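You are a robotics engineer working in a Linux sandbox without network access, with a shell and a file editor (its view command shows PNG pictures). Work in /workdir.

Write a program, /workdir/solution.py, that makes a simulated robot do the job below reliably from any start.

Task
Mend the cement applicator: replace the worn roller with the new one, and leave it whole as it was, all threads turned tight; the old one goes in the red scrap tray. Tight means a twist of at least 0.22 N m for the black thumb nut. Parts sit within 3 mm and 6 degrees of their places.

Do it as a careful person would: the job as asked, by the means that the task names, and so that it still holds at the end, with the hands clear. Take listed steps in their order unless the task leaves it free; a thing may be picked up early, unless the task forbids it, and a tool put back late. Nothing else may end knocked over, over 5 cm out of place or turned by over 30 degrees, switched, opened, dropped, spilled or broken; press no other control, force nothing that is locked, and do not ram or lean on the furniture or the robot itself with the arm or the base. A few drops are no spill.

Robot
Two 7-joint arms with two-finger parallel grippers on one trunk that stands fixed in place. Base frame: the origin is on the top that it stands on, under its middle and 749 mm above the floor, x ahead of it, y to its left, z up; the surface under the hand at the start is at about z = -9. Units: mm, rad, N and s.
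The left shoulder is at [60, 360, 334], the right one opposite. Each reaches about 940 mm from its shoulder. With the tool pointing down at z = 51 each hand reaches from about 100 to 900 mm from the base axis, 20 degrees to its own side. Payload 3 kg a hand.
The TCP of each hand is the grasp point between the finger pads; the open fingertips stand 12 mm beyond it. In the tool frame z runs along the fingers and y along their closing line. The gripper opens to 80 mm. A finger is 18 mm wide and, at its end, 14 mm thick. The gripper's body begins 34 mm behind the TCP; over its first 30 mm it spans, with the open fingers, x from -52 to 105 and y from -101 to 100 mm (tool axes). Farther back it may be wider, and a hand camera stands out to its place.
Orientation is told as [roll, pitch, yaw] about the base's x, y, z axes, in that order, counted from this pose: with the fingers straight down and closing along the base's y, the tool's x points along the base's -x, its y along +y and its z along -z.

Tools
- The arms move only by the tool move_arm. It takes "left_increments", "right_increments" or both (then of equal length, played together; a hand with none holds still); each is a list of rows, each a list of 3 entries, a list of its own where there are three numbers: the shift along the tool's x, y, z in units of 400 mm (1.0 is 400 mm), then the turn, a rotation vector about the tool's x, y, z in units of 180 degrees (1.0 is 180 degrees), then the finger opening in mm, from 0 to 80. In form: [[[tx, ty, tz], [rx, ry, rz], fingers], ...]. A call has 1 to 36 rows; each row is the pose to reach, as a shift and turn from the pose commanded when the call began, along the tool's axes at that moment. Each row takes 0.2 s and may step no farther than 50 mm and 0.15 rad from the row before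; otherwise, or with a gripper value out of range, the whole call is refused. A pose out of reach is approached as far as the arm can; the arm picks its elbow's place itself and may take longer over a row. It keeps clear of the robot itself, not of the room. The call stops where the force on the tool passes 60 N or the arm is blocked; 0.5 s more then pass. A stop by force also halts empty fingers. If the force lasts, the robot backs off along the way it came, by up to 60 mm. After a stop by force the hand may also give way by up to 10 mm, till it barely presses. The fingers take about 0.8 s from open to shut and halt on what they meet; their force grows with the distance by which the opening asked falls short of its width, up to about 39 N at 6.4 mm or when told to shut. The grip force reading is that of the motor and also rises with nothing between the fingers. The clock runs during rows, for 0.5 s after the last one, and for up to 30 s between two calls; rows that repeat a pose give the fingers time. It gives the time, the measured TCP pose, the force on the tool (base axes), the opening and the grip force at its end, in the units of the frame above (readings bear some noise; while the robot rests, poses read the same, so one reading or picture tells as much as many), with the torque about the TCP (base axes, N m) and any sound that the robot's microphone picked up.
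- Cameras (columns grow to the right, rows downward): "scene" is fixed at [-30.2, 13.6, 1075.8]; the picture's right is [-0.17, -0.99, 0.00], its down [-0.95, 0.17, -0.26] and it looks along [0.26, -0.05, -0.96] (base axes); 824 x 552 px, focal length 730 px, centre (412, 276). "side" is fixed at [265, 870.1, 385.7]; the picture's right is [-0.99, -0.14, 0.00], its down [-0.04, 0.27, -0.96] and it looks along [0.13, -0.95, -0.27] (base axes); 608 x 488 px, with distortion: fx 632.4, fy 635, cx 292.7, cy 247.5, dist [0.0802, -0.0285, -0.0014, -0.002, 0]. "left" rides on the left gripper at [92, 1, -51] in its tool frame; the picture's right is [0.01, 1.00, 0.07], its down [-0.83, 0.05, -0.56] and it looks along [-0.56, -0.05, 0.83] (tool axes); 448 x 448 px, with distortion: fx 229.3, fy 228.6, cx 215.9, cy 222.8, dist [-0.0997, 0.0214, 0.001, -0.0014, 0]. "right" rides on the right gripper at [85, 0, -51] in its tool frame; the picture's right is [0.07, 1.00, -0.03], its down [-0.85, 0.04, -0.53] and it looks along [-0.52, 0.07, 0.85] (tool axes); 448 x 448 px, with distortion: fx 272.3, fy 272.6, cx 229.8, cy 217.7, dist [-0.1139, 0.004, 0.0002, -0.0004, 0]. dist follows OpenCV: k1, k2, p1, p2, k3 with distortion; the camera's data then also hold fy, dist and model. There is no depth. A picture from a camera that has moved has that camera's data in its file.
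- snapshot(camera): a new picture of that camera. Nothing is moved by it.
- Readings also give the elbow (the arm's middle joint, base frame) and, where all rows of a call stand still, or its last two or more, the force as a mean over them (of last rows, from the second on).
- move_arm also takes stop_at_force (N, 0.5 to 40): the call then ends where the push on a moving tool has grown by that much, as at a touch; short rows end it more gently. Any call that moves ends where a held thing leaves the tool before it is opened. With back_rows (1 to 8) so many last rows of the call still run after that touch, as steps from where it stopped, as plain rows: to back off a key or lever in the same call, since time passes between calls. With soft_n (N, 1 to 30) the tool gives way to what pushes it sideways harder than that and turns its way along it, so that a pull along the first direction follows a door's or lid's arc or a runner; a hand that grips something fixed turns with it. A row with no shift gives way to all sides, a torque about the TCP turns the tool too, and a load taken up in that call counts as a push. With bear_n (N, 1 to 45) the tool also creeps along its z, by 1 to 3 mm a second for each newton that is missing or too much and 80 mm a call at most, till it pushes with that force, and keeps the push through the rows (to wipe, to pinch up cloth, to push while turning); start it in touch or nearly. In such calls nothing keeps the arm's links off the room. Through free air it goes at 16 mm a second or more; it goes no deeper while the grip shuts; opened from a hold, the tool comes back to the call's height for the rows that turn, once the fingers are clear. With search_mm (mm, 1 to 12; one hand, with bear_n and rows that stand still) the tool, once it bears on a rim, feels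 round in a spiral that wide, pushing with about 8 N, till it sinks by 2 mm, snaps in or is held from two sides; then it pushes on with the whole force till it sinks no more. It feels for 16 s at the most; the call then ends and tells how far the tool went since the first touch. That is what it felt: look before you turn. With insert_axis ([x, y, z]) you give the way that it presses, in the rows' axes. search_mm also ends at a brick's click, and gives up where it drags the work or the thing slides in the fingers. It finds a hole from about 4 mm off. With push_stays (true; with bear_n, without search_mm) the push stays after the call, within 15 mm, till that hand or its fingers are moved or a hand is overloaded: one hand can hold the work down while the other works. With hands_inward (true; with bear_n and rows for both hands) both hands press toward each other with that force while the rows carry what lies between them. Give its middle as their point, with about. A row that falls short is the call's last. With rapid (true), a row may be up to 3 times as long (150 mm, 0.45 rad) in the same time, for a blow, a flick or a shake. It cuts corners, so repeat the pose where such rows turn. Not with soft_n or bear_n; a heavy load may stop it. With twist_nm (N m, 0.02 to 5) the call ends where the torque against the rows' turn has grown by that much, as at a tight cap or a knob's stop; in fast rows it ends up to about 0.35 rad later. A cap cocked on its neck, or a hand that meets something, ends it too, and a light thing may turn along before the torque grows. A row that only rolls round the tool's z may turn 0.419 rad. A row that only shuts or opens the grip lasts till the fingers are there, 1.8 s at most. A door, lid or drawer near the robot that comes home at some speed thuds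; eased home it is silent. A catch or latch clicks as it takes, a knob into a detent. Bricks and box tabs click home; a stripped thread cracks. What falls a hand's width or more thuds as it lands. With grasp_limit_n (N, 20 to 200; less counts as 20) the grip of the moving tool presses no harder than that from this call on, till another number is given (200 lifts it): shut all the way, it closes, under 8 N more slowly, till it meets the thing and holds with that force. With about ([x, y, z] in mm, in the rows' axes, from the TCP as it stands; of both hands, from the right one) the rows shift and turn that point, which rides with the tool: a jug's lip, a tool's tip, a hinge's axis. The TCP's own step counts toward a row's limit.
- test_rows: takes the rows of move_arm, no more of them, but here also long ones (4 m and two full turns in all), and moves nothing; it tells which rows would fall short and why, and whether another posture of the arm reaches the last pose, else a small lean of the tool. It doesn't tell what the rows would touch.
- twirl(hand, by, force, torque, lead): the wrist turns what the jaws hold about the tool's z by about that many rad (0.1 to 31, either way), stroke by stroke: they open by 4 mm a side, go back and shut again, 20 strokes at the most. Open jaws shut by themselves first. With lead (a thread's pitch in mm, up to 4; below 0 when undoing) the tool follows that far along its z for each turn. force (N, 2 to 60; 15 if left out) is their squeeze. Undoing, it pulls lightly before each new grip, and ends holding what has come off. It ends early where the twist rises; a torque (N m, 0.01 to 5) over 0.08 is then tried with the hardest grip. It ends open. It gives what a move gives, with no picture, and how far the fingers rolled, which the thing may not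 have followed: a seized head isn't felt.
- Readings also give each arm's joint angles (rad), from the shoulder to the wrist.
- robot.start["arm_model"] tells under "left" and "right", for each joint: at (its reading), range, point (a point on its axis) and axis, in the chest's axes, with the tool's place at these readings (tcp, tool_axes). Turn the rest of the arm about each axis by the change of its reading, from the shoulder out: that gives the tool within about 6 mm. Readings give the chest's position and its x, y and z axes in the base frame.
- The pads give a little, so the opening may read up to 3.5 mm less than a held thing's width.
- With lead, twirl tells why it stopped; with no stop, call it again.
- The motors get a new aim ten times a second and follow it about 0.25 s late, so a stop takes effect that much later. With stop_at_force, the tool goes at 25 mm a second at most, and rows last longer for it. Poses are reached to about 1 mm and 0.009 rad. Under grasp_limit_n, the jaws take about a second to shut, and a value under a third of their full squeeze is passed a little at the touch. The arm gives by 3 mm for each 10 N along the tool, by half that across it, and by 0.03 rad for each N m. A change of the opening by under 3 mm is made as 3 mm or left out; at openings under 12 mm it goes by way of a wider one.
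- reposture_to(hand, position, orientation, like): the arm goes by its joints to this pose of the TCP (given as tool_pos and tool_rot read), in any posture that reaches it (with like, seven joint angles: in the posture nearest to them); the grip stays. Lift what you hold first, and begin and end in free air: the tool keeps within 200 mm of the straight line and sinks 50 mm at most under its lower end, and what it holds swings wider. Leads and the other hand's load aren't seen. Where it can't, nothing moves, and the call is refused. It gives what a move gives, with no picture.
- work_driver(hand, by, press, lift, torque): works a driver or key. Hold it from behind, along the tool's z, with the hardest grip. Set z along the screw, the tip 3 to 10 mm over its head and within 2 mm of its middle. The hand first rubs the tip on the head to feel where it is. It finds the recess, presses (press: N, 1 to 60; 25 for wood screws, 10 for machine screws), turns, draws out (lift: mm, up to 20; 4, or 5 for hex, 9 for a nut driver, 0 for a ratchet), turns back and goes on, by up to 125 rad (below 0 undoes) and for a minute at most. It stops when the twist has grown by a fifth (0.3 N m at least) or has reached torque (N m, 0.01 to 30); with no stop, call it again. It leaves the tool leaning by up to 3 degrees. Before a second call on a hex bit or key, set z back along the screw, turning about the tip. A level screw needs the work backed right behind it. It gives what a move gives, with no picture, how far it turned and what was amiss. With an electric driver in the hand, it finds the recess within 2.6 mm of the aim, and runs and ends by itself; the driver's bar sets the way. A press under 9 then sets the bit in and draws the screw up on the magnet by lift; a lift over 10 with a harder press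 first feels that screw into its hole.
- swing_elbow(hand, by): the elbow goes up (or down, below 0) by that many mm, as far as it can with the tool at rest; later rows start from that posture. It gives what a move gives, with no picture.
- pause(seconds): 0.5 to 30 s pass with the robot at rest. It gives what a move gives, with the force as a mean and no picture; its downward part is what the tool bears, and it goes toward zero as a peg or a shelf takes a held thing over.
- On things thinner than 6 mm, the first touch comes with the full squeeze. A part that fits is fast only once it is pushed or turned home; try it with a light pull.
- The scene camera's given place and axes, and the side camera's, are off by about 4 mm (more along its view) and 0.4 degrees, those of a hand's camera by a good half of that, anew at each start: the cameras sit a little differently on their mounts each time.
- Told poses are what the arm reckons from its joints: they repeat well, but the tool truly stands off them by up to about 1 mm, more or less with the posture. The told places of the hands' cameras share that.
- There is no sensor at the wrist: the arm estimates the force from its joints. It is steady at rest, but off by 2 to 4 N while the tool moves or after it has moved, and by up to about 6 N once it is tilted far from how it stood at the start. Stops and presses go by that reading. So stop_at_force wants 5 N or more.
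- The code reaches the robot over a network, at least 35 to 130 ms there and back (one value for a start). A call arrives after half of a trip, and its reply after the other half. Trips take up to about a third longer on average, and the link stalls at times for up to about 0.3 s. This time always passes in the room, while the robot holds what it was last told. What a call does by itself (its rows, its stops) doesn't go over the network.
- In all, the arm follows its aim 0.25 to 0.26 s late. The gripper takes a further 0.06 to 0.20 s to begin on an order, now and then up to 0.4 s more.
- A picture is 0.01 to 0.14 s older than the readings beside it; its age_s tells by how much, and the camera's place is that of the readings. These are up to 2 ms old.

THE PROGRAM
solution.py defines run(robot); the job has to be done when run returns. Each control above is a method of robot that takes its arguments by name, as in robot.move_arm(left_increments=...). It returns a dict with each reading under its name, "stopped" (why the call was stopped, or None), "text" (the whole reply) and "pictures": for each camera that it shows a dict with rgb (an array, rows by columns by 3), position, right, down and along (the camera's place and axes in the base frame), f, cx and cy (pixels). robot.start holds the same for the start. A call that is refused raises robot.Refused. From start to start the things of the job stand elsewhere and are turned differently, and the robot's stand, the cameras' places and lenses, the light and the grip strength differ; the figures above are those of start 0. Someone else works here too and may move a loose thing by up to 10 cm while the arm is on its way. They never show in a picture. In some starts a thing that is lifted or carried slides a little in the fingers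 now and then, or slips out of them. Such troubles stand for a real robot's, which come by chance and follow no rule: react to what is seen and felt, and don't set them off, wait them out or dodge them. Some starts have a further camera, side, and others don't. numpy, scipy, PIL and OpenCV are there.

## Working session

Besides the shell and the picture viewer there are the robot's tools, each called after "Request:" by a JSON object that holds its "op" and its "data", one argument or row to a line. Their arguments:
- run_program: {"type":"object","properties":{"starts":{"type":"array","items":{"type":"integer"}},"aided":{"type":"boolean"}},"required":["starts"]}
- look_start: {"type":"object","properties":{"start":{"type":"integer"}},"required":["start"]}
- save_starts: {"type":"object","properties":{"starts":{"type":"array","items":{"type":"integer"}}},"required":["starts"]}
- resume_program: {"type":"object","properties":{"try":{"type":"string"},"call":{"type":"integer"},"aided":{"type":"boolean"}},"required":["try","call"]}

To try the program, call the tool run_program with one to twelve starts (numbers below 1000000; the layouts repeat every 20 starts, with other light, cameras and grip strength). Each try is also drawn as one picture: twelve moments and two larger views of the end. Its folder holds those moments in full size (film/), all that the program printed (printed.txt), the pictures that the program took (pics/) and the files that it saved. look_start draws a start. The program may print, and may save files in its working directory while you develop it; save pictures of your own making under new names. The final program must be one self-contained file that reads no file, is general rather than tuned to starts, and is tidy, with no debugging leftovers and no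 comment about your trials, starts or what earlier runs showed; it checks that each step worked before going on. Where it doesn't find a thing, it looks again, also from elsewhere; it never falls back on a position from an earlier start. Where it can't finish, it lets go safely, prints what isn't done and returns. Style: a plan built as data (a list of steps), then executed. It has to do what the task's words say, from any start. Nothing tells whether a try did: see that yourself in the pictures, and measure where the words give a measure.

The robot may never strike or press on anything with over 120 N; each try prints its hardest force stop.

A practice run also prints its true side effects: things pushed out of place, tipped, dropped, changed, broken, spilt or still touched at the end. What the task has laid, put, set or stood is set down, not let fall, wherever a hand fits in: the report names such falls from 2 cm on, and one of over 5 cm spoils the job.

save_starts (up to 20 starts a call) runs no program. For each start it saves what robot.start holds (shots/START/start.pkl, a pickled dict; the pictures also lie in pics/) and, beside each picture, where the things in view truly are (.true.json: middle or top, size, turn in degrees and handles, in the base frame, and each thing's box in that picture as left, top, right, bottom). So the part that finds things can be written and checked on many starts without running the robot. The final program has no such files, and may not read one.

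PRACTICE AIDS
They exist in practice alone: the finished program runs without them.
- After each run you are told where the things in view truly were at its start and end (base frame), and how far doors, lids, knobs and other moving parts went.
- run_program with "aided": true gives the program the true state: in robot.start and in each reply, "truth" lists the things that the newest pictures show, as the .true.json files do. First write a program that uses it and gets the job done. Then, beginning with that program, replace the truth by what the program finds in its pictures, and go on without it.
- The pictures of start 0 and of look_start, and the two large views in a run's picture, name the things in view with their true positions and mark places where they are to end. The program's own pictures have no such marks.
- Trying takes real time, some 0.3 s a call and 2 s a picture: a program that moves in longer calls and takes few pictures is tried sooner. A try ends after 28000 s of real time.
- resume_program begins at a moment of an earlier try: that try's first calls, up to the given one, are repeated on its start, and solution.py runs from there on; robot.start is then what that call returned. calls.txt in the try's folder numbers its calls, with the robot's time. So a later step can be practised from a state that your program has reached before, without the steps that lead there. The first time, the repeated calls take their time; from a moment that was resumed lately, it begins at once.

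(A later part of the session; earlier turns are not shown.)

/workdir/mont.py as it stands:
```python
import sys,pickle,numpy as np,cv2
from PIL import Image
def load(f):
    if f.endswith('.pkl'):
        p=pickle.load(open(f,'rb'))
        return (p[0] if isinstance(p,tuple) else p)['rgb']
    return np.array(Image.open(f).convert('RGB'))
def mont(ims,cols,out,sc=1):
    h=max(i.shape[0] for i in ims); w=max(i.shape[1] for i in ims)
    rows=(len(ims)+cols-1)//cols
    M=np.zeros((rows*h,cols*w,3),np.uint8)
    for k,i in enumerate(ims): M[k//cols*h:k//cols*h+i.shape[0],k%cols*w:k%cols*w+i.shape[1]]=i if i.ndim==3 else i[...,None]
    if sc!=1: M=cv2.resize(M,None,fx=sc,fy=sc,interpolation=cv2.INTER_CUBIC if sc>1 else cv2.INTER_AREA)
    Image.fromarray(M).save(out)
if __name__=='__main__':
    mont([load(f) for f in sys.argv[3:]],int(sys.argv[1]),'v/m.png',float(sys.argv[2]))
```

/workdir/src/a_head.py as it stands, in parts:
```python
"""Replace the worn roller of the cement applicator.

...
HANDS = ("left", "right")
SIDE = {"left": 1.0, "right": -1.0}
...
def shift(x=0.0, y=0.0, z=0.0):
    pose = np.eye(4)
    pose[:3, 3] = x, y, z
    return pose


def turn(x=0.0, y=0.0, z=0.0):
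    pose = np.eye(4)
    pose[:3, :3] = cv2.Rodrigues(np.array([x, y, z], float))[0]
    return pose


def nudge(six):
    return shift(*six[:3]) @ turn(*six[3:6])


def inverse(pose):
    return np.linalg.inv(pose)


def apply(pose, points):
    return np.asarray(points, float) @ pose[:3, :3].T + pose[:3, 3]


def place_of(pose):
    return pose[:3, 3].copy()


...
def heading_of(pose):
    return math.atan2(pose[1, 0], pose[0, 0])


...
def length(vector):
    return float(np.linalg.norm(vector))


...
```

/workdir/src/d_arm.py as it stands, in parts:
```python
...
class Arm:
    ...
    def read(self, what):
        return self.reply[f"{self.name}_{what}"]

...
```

View /workdir/v/m.png

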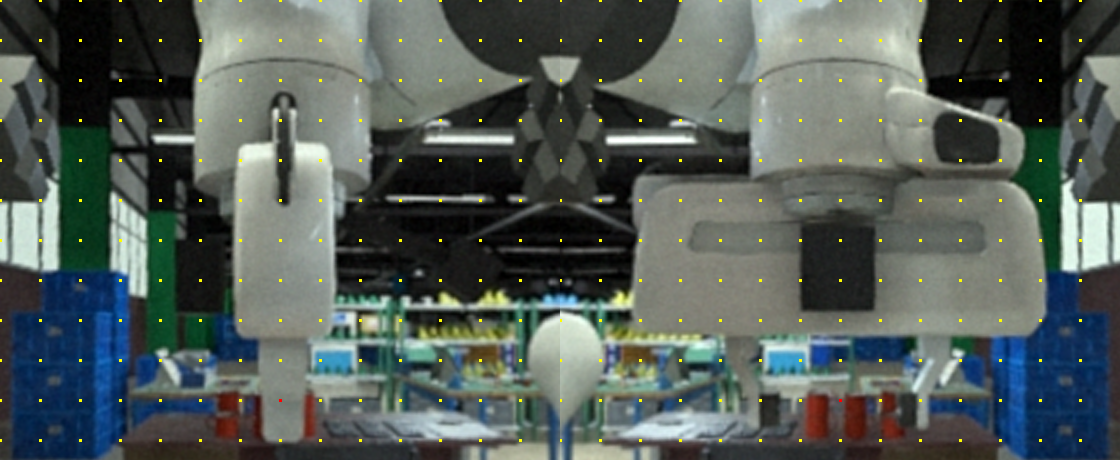

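```bash
cd /workdir; cat > src/b_shapes.py <<'E'
# ---------------------------------------------------------------- solid models

class Prism:
    """A convex outline (anticlockwise) drawn out from `low` to `high` along the z of `pose`."""

    def __init__(self, outline, low, high, pose=np.eye(4), holes=()):
        outline = np.asarray(outline, float)
        sides = np.roll(outline, -1, axis=0) - outline
        spans = np.linalg.norm(sides, axis=1)
        normals = np.c_[sides[:, 1] / spans, -sides[:, 0] / spans, np.zeros(len(spans))]
        up = np.array([0.0, 0.0, 1.0])
        ends = np.cumsum(spans)
        edges = []
        for z, face in ((low, -up), (high, up)):
            for way in np.arange(0.7, ends[-1], 2.0):
                k = np.searchsorted(ends, way)
                along = sides[k] / spans[k]
                x, y = outline[k] + sides[k] - along * (ends[k] - way)
                edges.append([x, y, z, *along, 0, *face, *normals[k], 1])
            for (x, y, radius), (c, s) in itertools.product(holes, circle(1.0, 16)):
                edges.append([x + radius * c, y + radius * s, z, -s, c, 0, *face, *face, 1])
        for k, z in itertools.product(range(len(outline)), np.arange(low + 1, high, 2.0)):
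            sharp = normals[k] @ normals[k - 1] < 0.5
            edges.append([*outline[k], z, *up, *normals[k - 1], *normals[k], sharp])
        edges = np.array(edges)
        axes = pose[:3, :3].T
        self.points = apply(pose, edges[:, :3])
        self.tangents = edges[:, 3:6] @ axes
        self.faces = edges[:, 6:9] @ axes, edges[:, 9:12] @ axes
        self.sharp = edges[:, 12] > 0
        self.corners = apply(pose, [[*xy, z] for z in (low, high) for xy in outline])
        self.normals = np.vstack([normals, -up, up]) @ axes
        on_faces = np.vstack([self.corners[:len(outline)], self.corners[[0, -1]]])
        self.offsets = np.sum(self.normals * on_faces, axis=1)

    def edges_seen_from(self, eye):
        first, second = (np.sum(face * (eye - self.points), axis=1) > 0 for face in self.faces)
        seen = np.where(self.sharp, first | second, first ^ second)
        return self.points[seen], self.tangents[seen]

    def hides(self, points, eye):
        depth = points @ self.normals.T - self.offsets + 0.3
        rate = (eye - points) @ self.normals.T + 1e-9
        crossing = -depth / rate
        enters = np.where(rate < 0, crossing, 0.0).max(axis=1, initial=0.0)
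        leaves = np.where(rate > 0, crossing, 1.0).min(axis=1, initial=1.0)
        return enters < leaves

    def gap_to(self, points):
        return (points @ self.normals.T - self.offsets).max(axis=1)


def circle(radius, count=32):
    angles = (np.arange(count) + 0.5) * 2 * math.pi / count
    return radius * np.c_[np.cos(angles), np.sin(angles)]


def oblong(x0, x1, y0, y1, radius=0.0):
    corners = np.array([[x1 - radius, y1 - radius], [x0 + radius, y1 - radius],
                        [x0 + radius, y0 + radius], [x1 - radius, y0 + radius]])
    return np.repeat(corners, 4, axis=0) + circle(radius, 16) if radius else corners


def box(x0, x1, y0, y1, z0, z1):
    return Prism(oblong(x0, x1, y0, y1), z0, z1)


def resize(factor):
    return np.diag([factor, factor, factor, 1.0])


# A shape is a list of prisms, and a body is a pair of a shape and its pose.  The applicator's
# frame lies on the bench under the roller's middle: x to the studs, y along the roller.
BEARING_Y, STUD_X, AXLE_Z, BEARING_TOP, STUD_TOP = 74.4, 24.0, 57.0, 64.0, 88.0
ALONG_X = turn(y=math.pi / 2)
NUT = [Prism(circle(14.7), -3.5, 9.5, holes=[(0, 0, 4.0)]), Prism(circle(9.0), -9.5, -3.5)]
CAP = [Prism(oblong(-37.5, 37.5, -12, 12, 4.0), -7, 7,
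             holes=[(-STUD_X, 0, 4.7), (STUD_X, 0, 4.7)])]
ROLLER = [Prism(circle(21.8), -60, 60, ALONG_X), Prism(circle(6.0, 16), -94, 94, ALONG_X)]
FRAME = [box(-62, 125, -105, 105, 0, 8),
         box(-37.5, 37.5, BEARING_Y - 12, BEARING_Y + 12, 8, BEARING_TOP),
         box(-37.5, 37.5, -BEARING_Y - 12, 12 - BEARING_Y, 8, BEARING_TOP),
         box(-43, 43, -61, 61, 8, 35),
         box(70, 120, -80, 80, 8, 62)]
FINGER = [Prism([(-12, 0), (5, 0), (5, 16), (-12, 13)], -9, 9, ALONG_X),
          Prism([(3, 6), (34, 12), (34, 27), (18, 27), (3, 16)], -11, 11, ALONG_X)]
PALM = [box(-30, 25, -102, 102, -112, -34), Prism(circle(48, 8), -240, -105)]
HAND_CAMERA = [box(55, 110, -22, 22, -92, -38)]


def gripper(tool, opening):
    finger = shift(y=opening / 2)
    return [(FINGER, tool @ finger), (FINGER, tool @ turn(z=math.pi) @ finger), (PALM, tool)]


E
cat > src/c_vision.py <<'E'
# ---------------------------------------------------------------- pictures

class View:
    """One picture with its camera.  `screens` are the bodies known to stand in the view."""

    def __init__(self, picture, eye=np.eye(4), screens=(), tint=None):
        axes = np.array([picture[key] for key in ("right", "down", "along")], float).T
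        self.told = shift(*picture["position"])
        self.told[:3, :3] = Rotation.from_matrix(axes).as_matrix()
        self.pose = self.told @ eye
        self.focal = np.array([picture["f"], picture.get("fy", picture["f"])])
        self.centre = np.array([picture["cx"], picture["cy"]]) - 0.5
        self.lens = np.array(picture.get("dist", np.zeros(5)), float)
        self.rgb = cv2.GaussianBlur(np.asarray(picture["rgb"], np.float32), (0, 0), 0.7)
        self.size = np.array(self.rgb.shape[1::-1])
        self.screens = list(screens)
        self.tint = self.bench_colour() if tint is None else tint

    def project(self, points):
        """Pixels of the points, and which of them lie in the picture."""
        local = (np.asarray(points, float) - self.pose[:3, 3]) @ self.pose[:3, :3]
        flat = local[:, :2] / np.maximum(local[:, 2:], 1.0)
        x, y = flat.T
        r2 = np.minimum(x * x + y * y, 2.6)
        k1, k2, p1, p2, k3 = self.lens
        bent = flat * (1 + r2 * (k1 + r2 * (k2 + r2 * k3)))[:, None]
        bent += (r2 < 2.6)[:, None] * np.c_[2 * p1 * x * y + p2 * (r2 + 2 * x * x),
                                            p1 * (r2 + 2 * y * y) + 2 * p2 * x * y]
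        pixels = bent * self.focal + self.centre
        inside = np.all((pixels > 2) & (pixels < self.size - 3), axis=1)
        return pixels, inside & (local[:, 2] > 10) & (r2 < 2.6)

    def on_plane(self, pixels, height):
        """Where the pixels' rays meet the level plane at `height`."""
        bent = (np.asarray(pixels, float).reshape(-1, 1, 2) - self.centre) / self.focal
        flat = cv2.undistortPoints(bent, np.eye(3), self.lens).reshape(-1, 2)
        rays = np.c_[flat, np.ones(len(flat))] @ self.pose[:3, :3].T
        return self.pose[:3, 3] + rays * (height - self.pose[2, 3]) / np.minimum(rays[:, 2:], -0.02)

    def hidden(self, points, bodies=()):
        hidden = np.zeros(len(points), bool)
        for shape, pose in [*self.screens, *bodies]:
            local = apply(inverse(pose), np.vstack([points, self.pose[:3, 3]]))
            for prism in shape:
                hidden |= prism.hides(local[:-1], local[-1])
        return hidden

    def sample(self, image, points, bodies=()):
        """The image's values at the points, and which of the points are in plain sight."""
        pixels, inside = self.project(points)
        columns, rows = np.clip(np.rint(pixels), 0, self.size - 1).astype(int).T
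        return image[rows, columns], inside & ~self.hidden(points, bodies)

    def bench_colour(self):
        colours, seen = self.sample(self.rgb, grid(100, 500, -500, 500, 10))
        return np.median(colours[seen], axis=0)

    def find_edges(self, pixels, normals, reach):
        """How far along each normal the nearest clear edge lies, and whether there is one."""
        steps = np.arange(-reach - 1.5, reach + 1.6, 0.5)
        tangents = normals[:, ::-1] * [1, -1]
        across = pixels[:, None] + steps[None, :, None] * normals[:, None]
        profile = np.mean([cv2.remap(self.rgb, (across + k * tangents[:, None]).astype(np.float32),
                                     None, cv2.INTER_LINEAR, borderMode=cv2.BORDER_REPLICATE)
                           for k in (-1.2, 0, 1.2)], axis=0)
        slope = np.linalg.norm(profile[:, 2:] - profile[:, :-2], axis=2)
        before, here, after = slope[:, :-2], slope[:, 1:-1], slope[:, 2:]
        contrast = here / (profile[:, 2:-2].mean(axis=2) + 60)
        offsets = steps[2:-2] + 0.25 * (after - before) / np.maximum(2 * here - before - after, 1e-3)
        peaks = (here >= before) & (here > after) & (contrast > 0.04)
        merit = peaks * np.minimum(contrast, 0.25) * np.exp(-(steps[2:-2] / reach) ** 2)
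        best = np.arange(len(pixels)), merit.argmax(axis=1)
        return offsets[best], merit[best] > 0


def grid(x0, x1, y0, y1, pitch, height=0.0):
    return np.array([(x, y, height) for x in np.arange(x0, x1 + 1e-6, pitch)
                     for y in np.arange(y0, y1 + 1e-6, pitch)])


def match_edges(view, bodies, others, reach):
    """Pair the visible edge points of the bodies with edges in the picture."""
    owners, points, world, ahead = [], [], [], []
    for number, (shape, pose) in enumerate(bodies):
        for prism in shape:
            local, tangents = prism.edges_seen_from(apply(inverse(pose), view.pose[:3, 3]))
            owners += [number] * len(local)
            points.append(local)
            world.append(apply(pose, local))
            ahead.append(apply(pose, local + 0.2 * tangents))
    owners, points, world = np.array(owners, int), np.vstack(points), np.vstack(world)
    pixels, seen = view.project(world)
    seen &= ~view.hidden(world, [*bodies, *others])
    along = (view.project(np.vstack(ahead))[0] - pixels)[seen]
    normals = along[:, ::-1] * [1, -1] / (np.linalg.norm(along, axis=1, keepdims=True) + 1e-9)
    if not seen.any():
        return owners[seen], points[seen], normals, np.zeros(0), 0
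    offsets, found = view.find_edges(pixels[seen], normals, reach)
    levels = np.sum(pixels[seen] * normals, axis=1) + offsets
    return owners[seen][found], points[seen][found], normals[found], levels[found], seen.sum()


def fit_edges(views, model, spread, others=(), reaches=(7, 5, 3.5, 2.5, 1.5), start=None):
    """Fit `model`, which turns numbers near zero (give or take `spread`) into bodies and may
    also move the cameras.  Gives the numbers and the share of model edges found in place."""
    spread = np.asarray(spread, float)
    values = np.zeros(len(spread)) if start is None else np.asarray(start, float) / spread

    def misses(values):
        poses = np.array([pose for _, pose in model(values * spread)])
        result = []
        for view, (owners, points, normals, levels, _) in zip(views, matches):
            world = np.einsum("nij,nj->ni", poses[owners, :3, :3], points) + poses[owners, :3, 3]
            result.append(np.sum(view.project(world)[0] * normals, axis=1) - levels)
        return np.concatenate(result)

    for reach in reaches:
        bodies = model(values * spread)
        matches = [match_edges(view, bodies, others, reach) for view in views]
        miss = misses(values)
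        slopes = np.array([misses(values + step) - miss
                           for step in 1e-3 * np.eye(len(values))]) / 1e-3
        for _ in range(5):
            weighted = slopes / (1 + (miss / (0.3 * reach)) ** 2)
            step = -np.linalg.solve(weighted @ slopes.T + np.eye(len(values)),
                                    weighted @ miss + values)
            values, miss = values + step, miss + step @ slopes
    expected = sum(match[4] for match in matches)
    return values * spread, np.sum(np.abs(misses(values)) < 1.0) / max(expected, 40)


E
cat > dev.py <<'E'
import pickle,glob,sys,time
for f in sorted(glob.glob('/workdir/src/[a-z]_*.py')): exec(compile(open(f).read(),f,'exec'))
from mont import mont
np.set_printoptions(suppress=True,precision=2,linewidth=170)
def overlay(view,bodies,others=(),sc=3,crop=None,col=(255,0,255),gamma=0.7):
    im=cv2.resize((255*(np.clip(view.rgb,0,255)/255)**gamma).astype(np.uint8),None,fx=sc,fy=sc,interpolation=cv2.INTER_CUBIC)
    for shape,pose in bodies:
        for pr in shape:
            w=apply(pose,pr.edges_seen_from(apply(inverse(pose),view.pose[:3,3]))[0])
            px,ok=view.project(w); ok&=~view.hidden(w,[*bodies,*others])
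            for u,v in (px[ok]+0.5)*sc-0.5: im[int(round(v)),int(round(u))]=col; im[int(round(v)),int(round(u))+1]=col
    if crop is not None:
        c=view.project([crop[0]])[0][0]*sc; h=crop[1]*sc
        im=cv2.getRectSubPix(im,(int(2*h),int(2*h)),(round(c[0])+.5,round(c[1])+.5))
    return im
def trueA(T):
    w=[t for t in T if t['name']=='worn roller'][0]; s=w['size'][0]/188
    return shift(w['centre'][0],w['centre'][1],w['centre'][2]-57*s)@turn(z=math.radians(w['yaw']+90)),s
E
cat > t_shape.py <<'E'
from dev import *
for st in (0,10,15,6,16,4):
  V=pickle.load(open(f'runs/009_start{st}/views.pkl','rb'))
  A0,s0=trueA(V[1]['truth'])
  for h in HANDS:
    vs=[View(v['pic'],screens=gripper(v['tool'],v['width']),tint=1) for v in V if v['hand']==h and v['tag'].startswith('cal')]
    HOLE=[Prism(circle(4.7,16),-0.01,0.01)]; BARE=[Prism(oblong(-37.5, 37.5, -12, 12, 4.0), -7, 7)]; KNOB=[Prism(circle(14.7),-13,0)]
    def model(p):
        for v in vs: v.pose=v.told@nudge(p[:6])
        A=A0@shift(*p[6:9])@turn(z=p[9])@resize(s0*(1+p[10])); b=[]; q=p[13:]
        for k,dz in((1,p[11]),(-1,p[12])):
            b+=[(BARE,A@shift(0,k*BEARING_Y,78)@np.diag([1+q[0]/37.5,1+q[1]/12,1+q[2]/14,1])@shift(z=-7)),
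                (HOLE,A@shift(-24-q[3],k*BEARING_Y,78)@resize(1+q[4]/4.7)),
                (KNOB,A@shift(24+q[5],k*BEARING_Y,97+dz)@np.diag([1+q[6]/14.7,1+q[6]/14.7,1+q[7]/13,1])),
                (HOLE,A@shift(24+q[5],k*BEARING_Y,97+dz)@resize((4+q[8])/4.7))]
        b+=[(ROLLER[:1],A@shift(0,q[14],57+q[9])@turn(z=math.pi/2)@np.diag([1+q[10]/60,1+q[11]/21.8,1+q[11]/21.8,1])),
            (ROLLER[1:],A@shift(0,q[14],57+q[9])@turn(z=math.pi/2)@np.diag([1+q[12]/94,1+q[13]/6,1+q[13]/6,1]))]
        model.A=A
        return b
    t=time.time()
    p,sup=fit_edges(vs,model,[3,3,3,.005,.005,.005,3,3,3,.02,.02,1,1]+[.5]*15,others=[(FRAME[1:3],A0@resize(s0))],reaches=(8,6,5,4,3,2.5,2,1.5,1.5))
    print(st,h[0],f'{sup:.2f}',p[:3],p[3:6]*57.3,p[6:9],f'{p[9]*57.3:.2f} {p[10]:.4f}',p[11:13],f'{time.time()-t:.1f}s'); 
    globals().setdefault('Q',[]).append(p[13:])
    if st==0 and h=='right':
        b=model(p)+[(FRAME,model.A)]
        mont([overlay(vs[i],b,sc=2.5,crop=(apply(model.A,[30,y,40]),150)) for i,y in((0,0),(5,-60))],2,'v/m.png')
print(np.mean(Q,0),np.std(Q,0),sep='\n')
E
python3 t_shape.py
```

```text
0 l 0.88 [ 1.02 -0.23 -3.06] [ 0.36  0.03 -0.  ] [ 0.36 -0.61 -0.58] 0.26 -0.0002 [0.39 0.46] 0.7s
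0 r 0.88 [-1.73  0.54 -5.91] [ 0.07  0.03 -0.09] [ 0.23 -0.26  0.06] 0.16 0.0003 [0.28 0.41] 0.7s
10 l 0.91 [0.12 0.11 1.97] [-0.04  0.29 -0.02] [-0.12 -0.05 -0.47] 0.16 -0.0014 [0.59 0.21] 0.7s
10 r 0.89 [-1.    0.2  -0.38] [ 0.06 -0.07 -0.13] [-0.28 -0.15 -0.01] 0.13 -0.0002 [0.56 0.13] 0.7s
15 l 0.86 [ 1.22 -1.68 -3.31] [ 0.13 -0.3   0.21] [ 0.12  0.24 -0.16] -0.02 -0.0025 [0.38 1.74] 0.7s
15 r 0.89 [-0.75 -0.12  1.84] [ 0.26 -0.17 -0.04] [-0.26  0.49 -0.02] 0.02 -0.0015 [0.22 1.77] 0.7s
6 l 0.88 [ 1.95  1.02 -0.72] [ 0.06 -0.18  0.22] [ 0.54  0.47 -0.4 ] 0.21 -0.0035 [0.24 0.13] 0.7s
6 r 0.89 [ 1.1  -2.84 -1.65] [-0.02 -0.06 -0.08] [-0.16  0.11 -1.08] 0.10 -0.0048 [0.37 0.26] 0.7s
16 l 0.89 [-0.05  2.1   3.21] [ 0.19  0.19 -0.08] [-0.05  0.3   0.27] 0.33 -0.0050 [2.23 0.21] 0.7s
16 r 0.88 [ 0.78 -2.07  2.85] [-0.06  0.17  0.04] [-0.22  0.3  -0.26] 0.26 -0.0043 [1.98 0.39] 0.7s
4 l 0.88 [-5.5   0.99  2.42] [-0.1   0.19  0.07] [-0.27 -0.09 -0.51] 0.04 -0.0012 [0.06 1.01] 0.7s
4 r 0.90 [-2.56  0.2  -1.51] [-0.06 -0.13 -0.24] [ 0.   -0.1   0.21] 0.03 -0.0031 [0.23 1.15] 0.7s
[ 0.1  -0.18 -0.73 -0.04 -0.26 -0.25 -0.15 -0.95  0.05  0.31 -0.27  0.2  -0.74 -0.98  0.11]
[0.05 0.05 0.15 0.04 0.03 0.05 0.02 0.06 0.04 0.12 0.61 0.07 0.5  0.42 0.78]
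```

View /workdir/v/m.png

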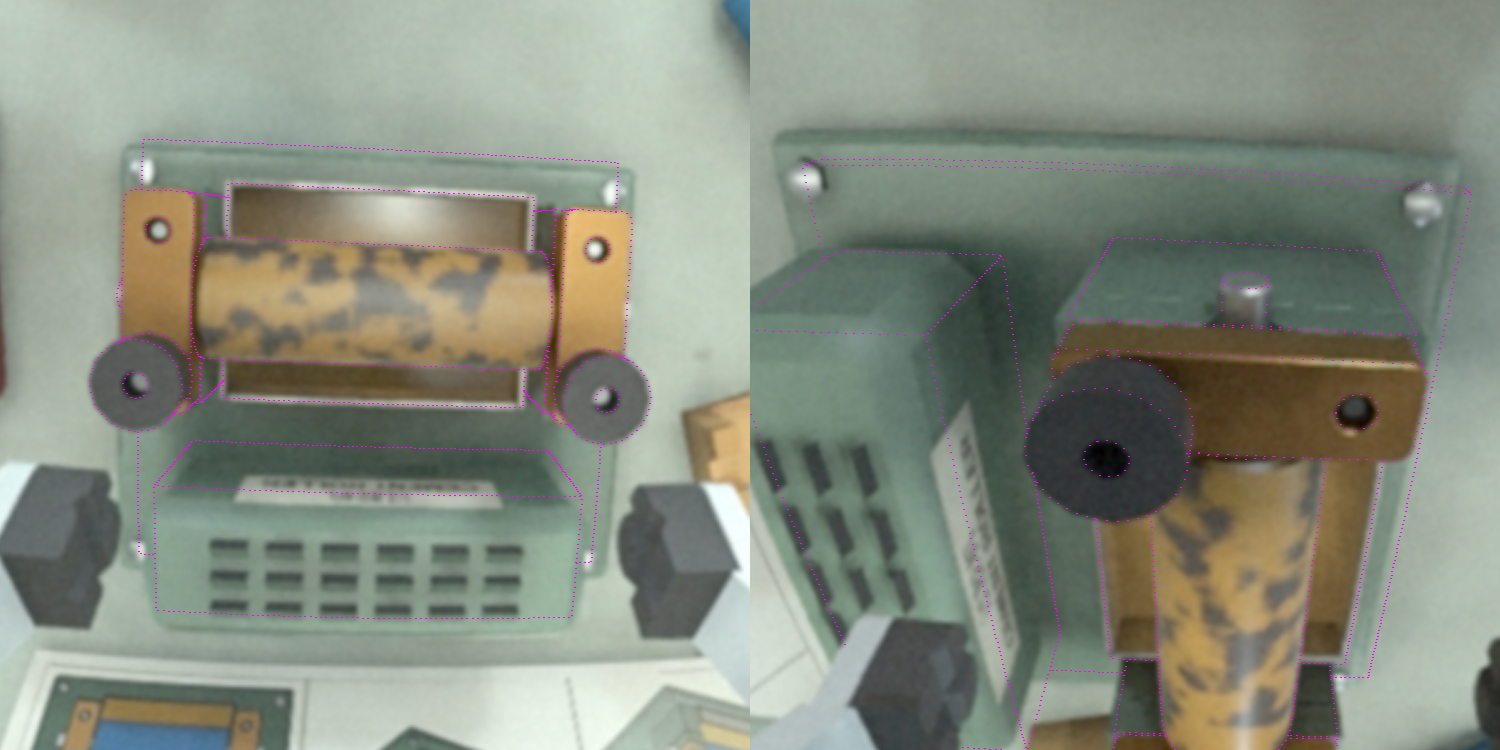

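```bash
cd /workdir; python3 - <<'E'
import re
s=open('src/b_shapes.py').read()
a=s.index('BEARING_Y, STUD_X'); b=s.index('FINGER = ')
s=s[:a]+'''BEARING_Y, STUD_X, AXLE_Z, BEARING_TOP, CAP_TOP, STUD_TOP = 74.3, 23.8, 57.3, 64.3, 78.1, 89.0
ALONG_X = turn(y=math.pi / 2)
NUT = [Prism(circle(14.55), -2.5, 9.5, holes=[(0, 0, 4.05)]), Prism(circle(8.5), -9.5, -2.5)]
CAP = [Prism(oblong(-37.6, 37.6, -11.85, 11.85, 4.0), -6.7, 6.7,
             holes=[(-STUD_X, 0, 4.45), (STUD_X, 0, 4.45)])]
ROLLER = [Prism(circle(21.9), -59.5, 59.5, ALONG_X), Prism(circle(5.9, 16), -94, 94, ALONG_X)]
FRAME = [box(-60, 134, -119, 119, 0, 8),
         box(-37.6, 37.6, BEARING_Y - 12, BEARING_Y + 12, 8, BEARING_TOP),
         box(-37.6, 37.6, -BEARING_Y - 12, 12 - BEARING_Y, 8, BEARING_TOP),
         box(-44, 44, -62, 62, 8, 35),
         box(67, 127, -80, 80, 8, 64)]
'''+s[b:]
open('src/b_shapes.py','w').write(s)
E
cat > t_col.py <<'E'
from dev import *
for st in (0,10,15,6,16,4):
  V=pickle.load(open(f'runs/009_start{st}/views.pkl','rb'))
  A0,s0=trueA(V[1]['truth']); A=A0@resize(s0)
  T={t['name']:t for v in V for t in v['truth']}
  for h in HANDS[:1]+('scene',) if st in(0,10,15) else HANDS[1:]:
    vs=[View(v['pic'],screens=gripper(v['tool'],v['width'])) for v in V if v['hand']==h]
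    print(st,h,vs[0].tint.round(),[int(v.tint.mean()) for v in vs])
    def stat(P,only=None):
        C=np.vstack([(lambda c,k:c[k])(*v.sample(v.rgb,P,[(FRAME,A),(NUT,A@shift(24,74,88)),(NUT,A@shift(24,-74,88))])) for v in vs[:only]])/vs[0].tint+0.02
        if not len(C): return '-'
        F=np.c_[np.log(C[:,0]/C[:,1]),np.log(C[:,1]/C[:,2]),C.mean(1)]
        return ' '.join(f'{a:.2f}/{b:.2f}' for a,b in np.percentile(F,[5,95],axis=0).T)
    print('   cap',stat(apply(A,np.vstack([grid(-16,5,68,80,3,78),grid(-16,5,-80,-68,3,78)]))),'| nut',stat(apply(A,np.vstack([np.c_[circle(9)+[24,k*74],np.full(32,98)] for k in(1,-1)]))),'| blue',stat(grid(-8,8,-8,8,4,10)+T['new roller']['centre'],2),'| red',stat(grid(-40,40,-80,80,8)+T['applicator scrap']['top'],1))
E
python3 t_col.py
```

```text
0 left [160. 140. 132.] [144, 143, 114, 114, 145, 134, 142, 147, 118, 143]
   cap 0.07/0.41 0.32/0.59 0.37/1.38 | nut -0.03/0.07 -0.11/-0.01 0.31/0.70 | blue -0.54/-0.47 -0.35/-0.31 0.81/0.91 | red 0.61/0.97 -0.08/-0.01 0.65/0.88
0 scene [148. 152. 146.] [148]
   cap 0.15/0.35 0.20/0.53 0.47/1.32 | nut -0.03/0.12 -0.05/0.06 0.25/0.82 | blue -0.60/-0.48 -0.41/-0.35 0.79/0.92 | red 0.61/0.95 -0.04/0.00 0.63/0.80
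10 left [133. 133. 128.] [131, 134, 99, 125, 138, 138, 118, 129, 117, 151]
   cap 0.12/0.47 0.33/0.73 0.17/1.49 | nut -0.05/0.06 -0.14/-0.00 0.25/0.78 | blue -0.62/-0.55 -0.39/-0.35 0.91/1.02 | red 0.68/1.06 -0.21/-0.10 0.64/0.90
10 scene [132. 143. 129.] [134]
   cap 0.11/0.39 0.16/0.78 0.49/1.42 | nut -0.05/0.29 -0.07/0.37 0.32/1.02 | blue -0.62/-0.44 -0.50/-0.43 0.68/0.93 | red 0.59/0.92 -0.01/0.07 0.59/0.79
15 left [161. 162. 167.] [163, 151, 90, 97, 131, 141, 119, 124, 132, 151]
   cap 0.02/0.35 0.27/0.76 0.23/1.39 | nut -0.02/0.06 -0.12/-0.02 0.31/0.74 | blue -0.58/-0.49 -0.38/-0.34 0.80/0.93 | red 0.59/0.89 -0.11/-0.05 0.65/0.88
15 scene [159. 166. 158.] [160]
   cap 0.06/0.39 0.25/0.54 0.37/1.36 | nut -0.03/0.14 -0.04/0.14 0.39/0.97 | blue -0.63/-0.51 -0.36/-0.32 0.81/0.93 | red 0.56/0.80 -0.16/-0.10 0.68/0.87
6 right [118. 112. 108.] [112, 110, 104, 80, 108, 100, 107, 110, 104, 104]
   cap 0.16/0.41 0.31/0.65 0.42/1.69 | nut -0.01/0.08 -0.11/0.01 0.28/0.72 | blue -0.49/-0.43 -0.37/-0.33 0.90/1.03 | red 0.60/0.88 0.01/0.06 0.69/0.88
16 right [122. 127. 127.] [125, 102, 105, 87, 113, 113, 105, 106, 100, 117]
   cap 0.22/0.33 0.35/0.68 0.36/1.50 | nut -0.02/0.03 -0.12/-0.01 0.26/0.78 | blue -0.51/-0.45 -0.42/-0.39 0.78/1.12 | red 0.46/0.65 0.08/0.15 0.79/1.04
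4 right [141. 146. 129.] [138, 151, 115, 100, 145, 150, 138, 143, 139, 152]
   cap 0.16/0.43 0.36/0.84 0.26/1.37 | nut -0.02/0.05 -0.09/0.00 0.22/0.73 | blue -0.53/-0.46 -0.37/-0.33 0.83/0.96 | red 0.56/0.83 -0.01/0.03 0.57/0.76
```

```bash
cd /workdir; python3 - <<'E'
s=open('src/c_vision.py').read()
s=s.replace('''    def find_edges(self''','''    def mask(self, colour):
        """The pixels of a colour, judged against the bench's own; "bench" is the bare bench."""
        rgb = self.rgb / self.tint + 0.02
        warm, yellow = np.log(rgb[..., 0] / rgb[..., 1]), np.log(rgb[..., 1] / rgb[..., 2])
        light = rgb.mean(axis=2)
        if colour == "orange":
            return (yellow > 0.18) & (warm + yellow > 0.33) & (yellow > 0.5 * warm)
        if colour == "red":
            return (warm > 0.3) & (yellow < 0.45 * warm)
        if colour == "blue":
            return (warm < -0.25) & (yellow < -0.2)
        if colour == "black":
            around = cv2.morphologyEx(np.minimum(light, 1.0), cv2.MORPH_CLOSE, np.ones((71, 71)))
            return (light < 0.8 * around) & (np.abs(warm - 0.04) < 0.11) & (yellow < 0.07)
        smooth = cv2.GaussianBlur(np.log(rgb), (0, 0), 1.0)
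        rough = cv2.morphologyEx(smooth, cv2.MORPH_GRADIENT, np.ones((3, 3))).max(axis=2)
        return (np.hypot(warm, yellow) < 0.14) & (rough < 0.09) & (np.abs(light - 1) < 0.5)

    def from_above(self, mask, height):
        """A mask laid out over MAP, as if all that it shows lay at `height`."""
        values, seen = self.sample(mask, MAP.reshape(-1, 3) + [0, 0, height])
        return (values & seen).reshape(MAP.shape[:2]).astype(np.float32)

    def find_edges(self''')
a=s.index('def grid('); b=s.index('def match_edges')
s=s[:a]+s[b:]
s=s.replace('''class View:''','''def grid(x0, x1, y0, y1, pitch, height=0.0):
    x, y = np.mgrid[x0:x1 + 1e-6:pitch, y0:y1 + 1e-6:pitch]
    return np.c_[x.ravel(), y.ravel(), np.full(x.size, height)]


CELL = 2.5
MAP = grid(-50, 800, -700, 700, CELL).reshape(round(850 / CELL) + 1, -1, 3)


class View:''')
s+='''def outline_from_above(bodies, cells):
    """The bodies' shadow on a square of map cells round the origin."""
    image = np.zeros((2 * cells + 1, 2 * cells + 1), np.uint8)
    for shape, pose in bodies:
        for prism in shape:
            corners = (apply(pose, prism.corners)[:, 1::-1] / CELL + cells) * 16
            cv2.fillConvexPoly(image, cv2.convexHull(corners.astype(np.int32)), 1, shift=4)
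    return image


def likeness(layout, bodies, cells):
    """For each map cell, how much better the bodies' shadow is filled than its surroundings."""
    inside = outline_from_above(bodies, cells)
    ring = cv2.dilate(inside, np.ones((9, 9))) - cv2.dilate(inside, np.ones((3, 3)))
    return cv2.filter2D(layout, -1, inside / inside.sum() - ring / ring.sum(),
                        borderType=cv2.BORDER_CONSTANT)


def peaks_of(scores, least):
    """(score, layer, place) of the best spots in a stack of maps, the best first."""
    best = scores.max(axis=0)
    cells = np.argwhere((best == ndimage.maximum_filter(best, 11)) & (best > least))
    peaks = []
    for row, column in sorted(cells.tolist(), key=lambda cell: -best[tuple(cell)]):
        if all(length(MAP[row, column] - place) > 15 for _, _, place in peaks):
            peaks.append((best[row, column], scores[:, row, column].argmax(), MAP[row, column]))
    return peaks


'''
open('src/c_vision.py','w').write(s)
E
cat > src/c_w_parts.py <<'E'
# ---------------------------------------------------------------- parts

class Part:
    """A loose part: its shape, its seat in the applicator's frame, and where it is now."""

    def __init__(self, name, shape, colour, width, seat):
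        self.name, self.shape, self.colour, self.width, self.seat = name, shape, colour, width, seat
        self.pose = None        # in the base frame, with the applicator's scale
        self.in_hand = None     # in the tool's frame, while it is held
        self.sure = False       # whether `pose` comes from a close look


def make_parts():
    axle = shift(z=AXLE_Z) @ turn(z=math.pi / 2)
    parts = [Part("worn roller", ROLLER, "orange", 43.8, axle),
             Part("new roller", ROLLER, "blue", 43.8, axle)]
    for name, side in SIDE.items():
        y = side * BEARING_Y
        parts.append(Part(f"{name} cap", CAP, "orange", 23.8, shift(0, y, CAP_TOP - 6.7)))
        parts.append(Part(f"{name} nut", NUT, "black", 29.0, shift(STUD_X, y, CAP_TOP + 9.6)))
    return {part.name: part for part in parts}


def rigid(pose):
    return pose @ resize(1 / length(pose[:3, 0]))


def moved(pose, six):
    """The pose shifted, and turned about its own origin, along the axes it is given in."""
    return shift(*place_of(pose)) @ nudge(six) @ shift(*-place_of(pose)) @ pose


def level(part, pose, up=(0, 0, 1)):
    """Of the poses in which the part looks the same, that with its z most nearly `up`."""
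    _, y, z = np.asarray(up) @ pose[:3, :3]
    if part.shape is ROLLER:
        return pose @ turn(x=math.atan2(-y, z))
    return pose @ turn(x=math.pi) if part.shape is CAP and z < 0 else pose


def apart(part, first, second):
    """Distance and angle between two poses of a part, leaving out turns that do not show."""
    cosines = np.sum(rigid(first)[:3, :3] * rigid(second)[:3, :3], axis=0)
    cosine = (cosines[2] if part.shape is NUT else
              abs(cosines[0]) if part.shape is ROLLER else np.abs(cosines).min())
    return length(place_of(first) - place_of(second)), math.acos(np.clip(cosine, -1, 1))


FREE = (8, 8, 8, 0.2, 0.2, 0.2)
LYING = (4, 4, 0.05, 0.001, 0.001, 0.1)


def fit_part(views, part, guess, spread, others):
    """The part's pose near the guess, and a mark from 0 to 1 for how well it shows there."""
    six, support = fit_edges(views, lambda six: [(part.shape, moved(guess, six))], spread, others)
    pose = moved(guess, six)
    inner = apply(pose, part.shape[0].points[::7] * [0.8, 0.7, 0.7])
    shown = np.concatenate([values[seen] for values, seen in
                            (view.sample(view.mask(part.colour), inner, others) for view in views)])
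    return pose, support * min(1.0, 2.0 * shown.sum() / max(len(shown), 1))


def resting_turns(part):
    """The ways in which the part may lie on a level top."""
    if part.shape is NUT:
        return [np.eye(4)]
    return [turn(z=yaw) for yaw in np.arange(0, math.pi, math.pi / 24)]


def sightings(view, part, scale, floor, others):
    """(mark, pose) wherever something like the part shows in the view, lying on `floor`."""
    turns = [lying @ resize(scale) for lying in resting_turns(part)]
    height = floor - scale * min(prism.corners[:, 2].min() for prism in part.shape)
    layout = view.from_above(view.mask(part.colour), height)
    scores = np.array([likeness(layout, [(part.shape[:1], lying)], 34) for lying in turns])
    found = []
    for score, layer, (x, y, _) in peaks_of(scores, 0.3)[:8]:
        pose, mark = fit_part([view], part, shift(x, y, height) @ turns[layer],
                              (8, 8, 1, 0.02, 0.02, 0.2), others)
        found.append((mark * min(1.0, 0.4 + score), pose))
    return sorted(found, key=lambda sighting: -sighting[0])


def applicator_sightings(view, parts):
    """Rough frames of whatever looks like the assembled applicator, the likeliest first."""
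    fitted = [part for part in parts.values() if part.name != "new roller"]
    layouts = {"orange": view.from_above(view.mask("orange"), 65),
               "black": view.from_above(view.mask("black"), 88)}
    turns = [turn(z=yaw) @ resize(scale)
             for yaw in np.arange(-0.7, 0.71, 0.05) for scale in (0.94, 1.0, 1.06)]
    scores = np.array([
        sum(likeness(layout, [(part.shape[:1], frame @ part.seat) for part in fitted
                              if part.colour == colour], 48) for colour, layout in layouts.items())
        for frame in turns])
    found = []
    for score, layer, (x, y, _) in peaks_of(scores, 0.5)[:4]:
        guess = shift(x, y, -4) @ turns[layer]

        def frame_of(values):
            return guess @ shift(*values[:3]) @ turn(z=values[3]) @ resize(1 + values[4])

        values, support = fit_edges(
            [view], lambda values: [(FRAME[:1], frame_of(values))]
            + [(part.shape, frame_of(values) @ part.seat) for part in fitted],
            (6, 6, 0.5, 0.05, 0.04), [(FRAME[1:], guess)])
        found.append((score * support, frame_of(values)))
    return sorted(found, key=lambda sighting: -sighting[0])


def fit_applicator(views, parts, guess, eye_spread):
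    """Fit the assembled applicator and the camera's seat on the hand to the views.
    Gives the frame, the camera's correction, the parts' poses and the edges' support."""
    def solution(values):
        frame = guess @ shift(*values[6:9]) @ turn(z=values[9]) @ resize(1 + values[10])
        play = {"left nut": shift(z=values[11]), "right nut": shift(z=values[12]),
                "worn roller": shift(values[13], values[14]),
                "left cap": np.eye(4), "right cap": np.eye(4)}
        return frame, nudge(values[:6]), {name: frame @ parts[name].seat @ play[name]
                                          for name in play}

    def model(values):
        _, eye, poses = solution(values)
        for view in views:
            view.pose = view.told @ eye
        return [(parts[name].shape[:1], pose) for name, pose in poses.items()]

    spread = [eye_spread] * 3 + [eye_spread / 600] * 3 + [5, 5, 5, 0.03, 0.03, 1, 1, 1, 0.5]
    values, support = fit_edges(views, model, spread, [(FRAME[1:3], guess)],
                                reaches=(12, 10, 8, 6, 5, 4, 3, 2.5, 2, 1.5, 1.5))
    return *solution(values), support


def tray_in(view, rim):
    """The tray's frame (x along it, at the rim) and its half sizes, or None if it is not seen."""
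    layout = cv2.morphologyEx(view.from_above(view.mask("red"), rim).astype(np.uint8),
                              cv2.MORPH_OPEN, np.ones((3, 3)))
    labels, count = ndimage.label(layout)
    if not count:
        return None
    cells = MAP[labels == 1 + np.bincount(labels.ravel())[1:].argmax()]
    (x, y), sizes, degrees = cv2.minAreaRect(cells[:, :2].astype(np.float32))
    if min(sizes) < 60:
        return None
    yaw = math.radians(degrees + (90 if sizes[1] > sizes[0] else 0))
    return shift(x, y, rim) @ turn(z=yaw), np.array([max(sizes), min(sizes)]) / 2


E
cat > t_find.py <<'E'
from dev import *
ims=[]
for st in (0,10,15,6,16,4):
  V=pickle.load(open(f'runs/009_start{st}/views.pkl','rb'))
  A0,s0=trueA(V[1]['truth']); T={t['name']:t for v in V for t in v['truth']}; parts=make_parts()
  def err(F): e=inverse(A0)@rigid(F); return f'{place_of(e).round(1)} {heading_of(e)*57.3:.1f} {length(F[:3,0])/s0:.3f}'
  for h in HANDS:
    W=[v for v in V if v['hand']==h]; o=View(W[0]['pic'],screens=gripper(W[0]['tool'],80))
    vs=[View(v['pic'],screens=gripper(v['tool'],v['width']),tint=o.tint) for v in W[1:9]]
    t=time.time(); S=applicator_sightings(o,parts); t=time.time()-t
    S2=applicator_sightings(vs[0],parts)
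    F,eye,P,sup=fit_applicator([vs[0],vs[3],vs[4],vs[6]],parts,S2[0][1],3)
    F2,eye,P,sup2=fit_applicator(vs,parts,F,3); o.pose=o.told@eye
    print(st,h[0],np.array([x[0] for x in S]),err(S[0][1]),'|',err(S2[0][1]),'|',f'{sup:.2f}',err(F2),f'{sup2:.2f} {t:.1f}s')
    if h=='left':
        R=sightings(o,parts['new roller'],s0,F2[2,3],[]); print('    roller',np.array([x[0] for x in R]),place_of(R[0][1])-T['new roller']['centre'])
        if st in(0,15,4): ims+=[(o.rgb*(0.4+0.6*o.mask('bench')[...,None])).astype(np.uint8)]
    else:
        Tr,hs=tray_in(o,F2[2,3]+40); print('    tray',place_of(Tr)-T['red scrap tray']['centre'],hs*2,T['red scrap tray']['size'])
mont(ims,3,'v/m.png')
E
python3 t_find.py
```

```text
0 l [0.86 0.24 0.22 0.19] [ 3.4 -1.3  5. ] 0.4 0.967 | [ 1.5 -1.8  5. ] 0.2 0.973 | 0.91 [ 0.2 -0.6 -0.8] 0.2 1.001 0.88 2.5s
    roller [0.86] [0.07 0.21 0.17]
0 r [0.87 0.32 0.18 0.13] [ 0.9 -0.   5. ] -0.1 0.963 | [-0.9  1.5  5. ] 0.1 0.966 | 0.91 [ 0.1 -0.2 -0.2] 0.2 1.002 0.87 2.3s
    tray [ 1.15  0.8  20.76] [244.97 140.47] [244.0, 139.0, 40.0]
10 l [0.91 0.44 0.19 0.17] [-1.  -4.9 -0.8] 0.4 0.985 | [-0.1 -1.3 -0.8] 0.3 1.006 | 0.93 [-0.2 -0.  -0.6] 0.2 1.000 0.90 2.4s
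    roller [0.91] [ 1.96  0.47 -0.75]
10 r [0.81 0.35 0.19 0.14] [-0.4  4.  -0.8] 0.2 0.986 | [ 0.1  1.3 -0.8] -0.1 1.000 | 0.90 [-0.3 -0.1 -0.4] 0.1 1.000 0.89 2.2s
    tray [ 1.34  2.28 20.41] [244.3  125.94] [243.0, 125.0, 38.0]
15 l [0.73 0.41 0.26 0.14] [5.4 2.5 4.5] 0.6 0.979 | [2.4 0.2 4.5] 0.3 0.974 | 0.89 [ 0.   0.2 -0.3] -0.0 0.998 0.84 2.2s
    roller [0.79] [ 1.04 -0.2   0.39]
15 r [0.79 0.47 0.24 0.21] [0.5 2.4 4.5] -0.0 0.965 | [0.7 1.8 4.6] 0.0 0.991 | 0.93 [-0.3  0.5 -0.2] 0.0 0.999 0.90 2.4s
    tray [ 0.09  1.18 19.25] [250.43 142.95] [249.0, 140.0, 42.0]
6 l [0.72 0.2  0.18 0.07] [ 1.1 -3.3  1.7] 0.5 0.954 | [-0.3 -0.9  1.7] 0.5 0.986 | 0.89 [ 0.5  0.5 -0.6] 0.2 0.997 0.89 2.3s
    roller [0.78] [-0.71 -0.84  0.34]
6 r [0.78 0.16 0.14 0.1 ] [3.1 1.2 1.7] -0.2 0.942 | [ 2.5 -0.9  1.7] 0.0 0.982 | 0.90 [-0.2  0.1 -1.4] 0.1 0.997 0.91 2.3s
    tray [-1.    3.25 20.98] [237.5 130. ] [235.0, 130.0, 37.0]
16 l [0.69 0.28 0.23 0.15] [-2.6 -2.3 -3.6] 0.6 0.978 | [-0.9 -0.2 -3.6] 0.2 1.019 | 0.90 [-0.1  0.3  0.1] 0.3 0.996 0.89 2.4s
    roller [0.72] [-0.33 -0.24  0.59]
16 r [0.81 0.14 0.14 0.14] [ 0.5  4.7 -3.6] 0.3 0.974 | [ 2.1 -1.3 -3.6] 0.3 1.018 | 0.89 [-0.2  0.3 -0.3] 0.3 0.997 0.87 2.3s
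    tray [ 0.22 -0.49 21.24] [246.4  122.26] [247.0, 121.0, 38.0]
4 l [0.82 0.19 0.15 0.06] [-3.9  3.2 -2.7] -0.0 1.006 | [-2.   4.3 -2.7] 0.1 1.014 | 0.90 [-0.4 -0.1 -0.7] 0.0 1.000 0.89 1.8s
    roller [0.84] [-0.29  0.07  0.12]
4 r [0.9  0.25 0.08 0.04] [-1.7  5.9 -2.7] -0.5 0.983 | [-0.3  2.8 -2.7] -0.2 1.002 | 0.91 [-0.  -0.1 -0. ] 0.0 0.998 0.91 1.7s
    tray [-0.28 -1.31 18.72] [258.28 129.7 ] [256.0, 128.0, 43.0]
```

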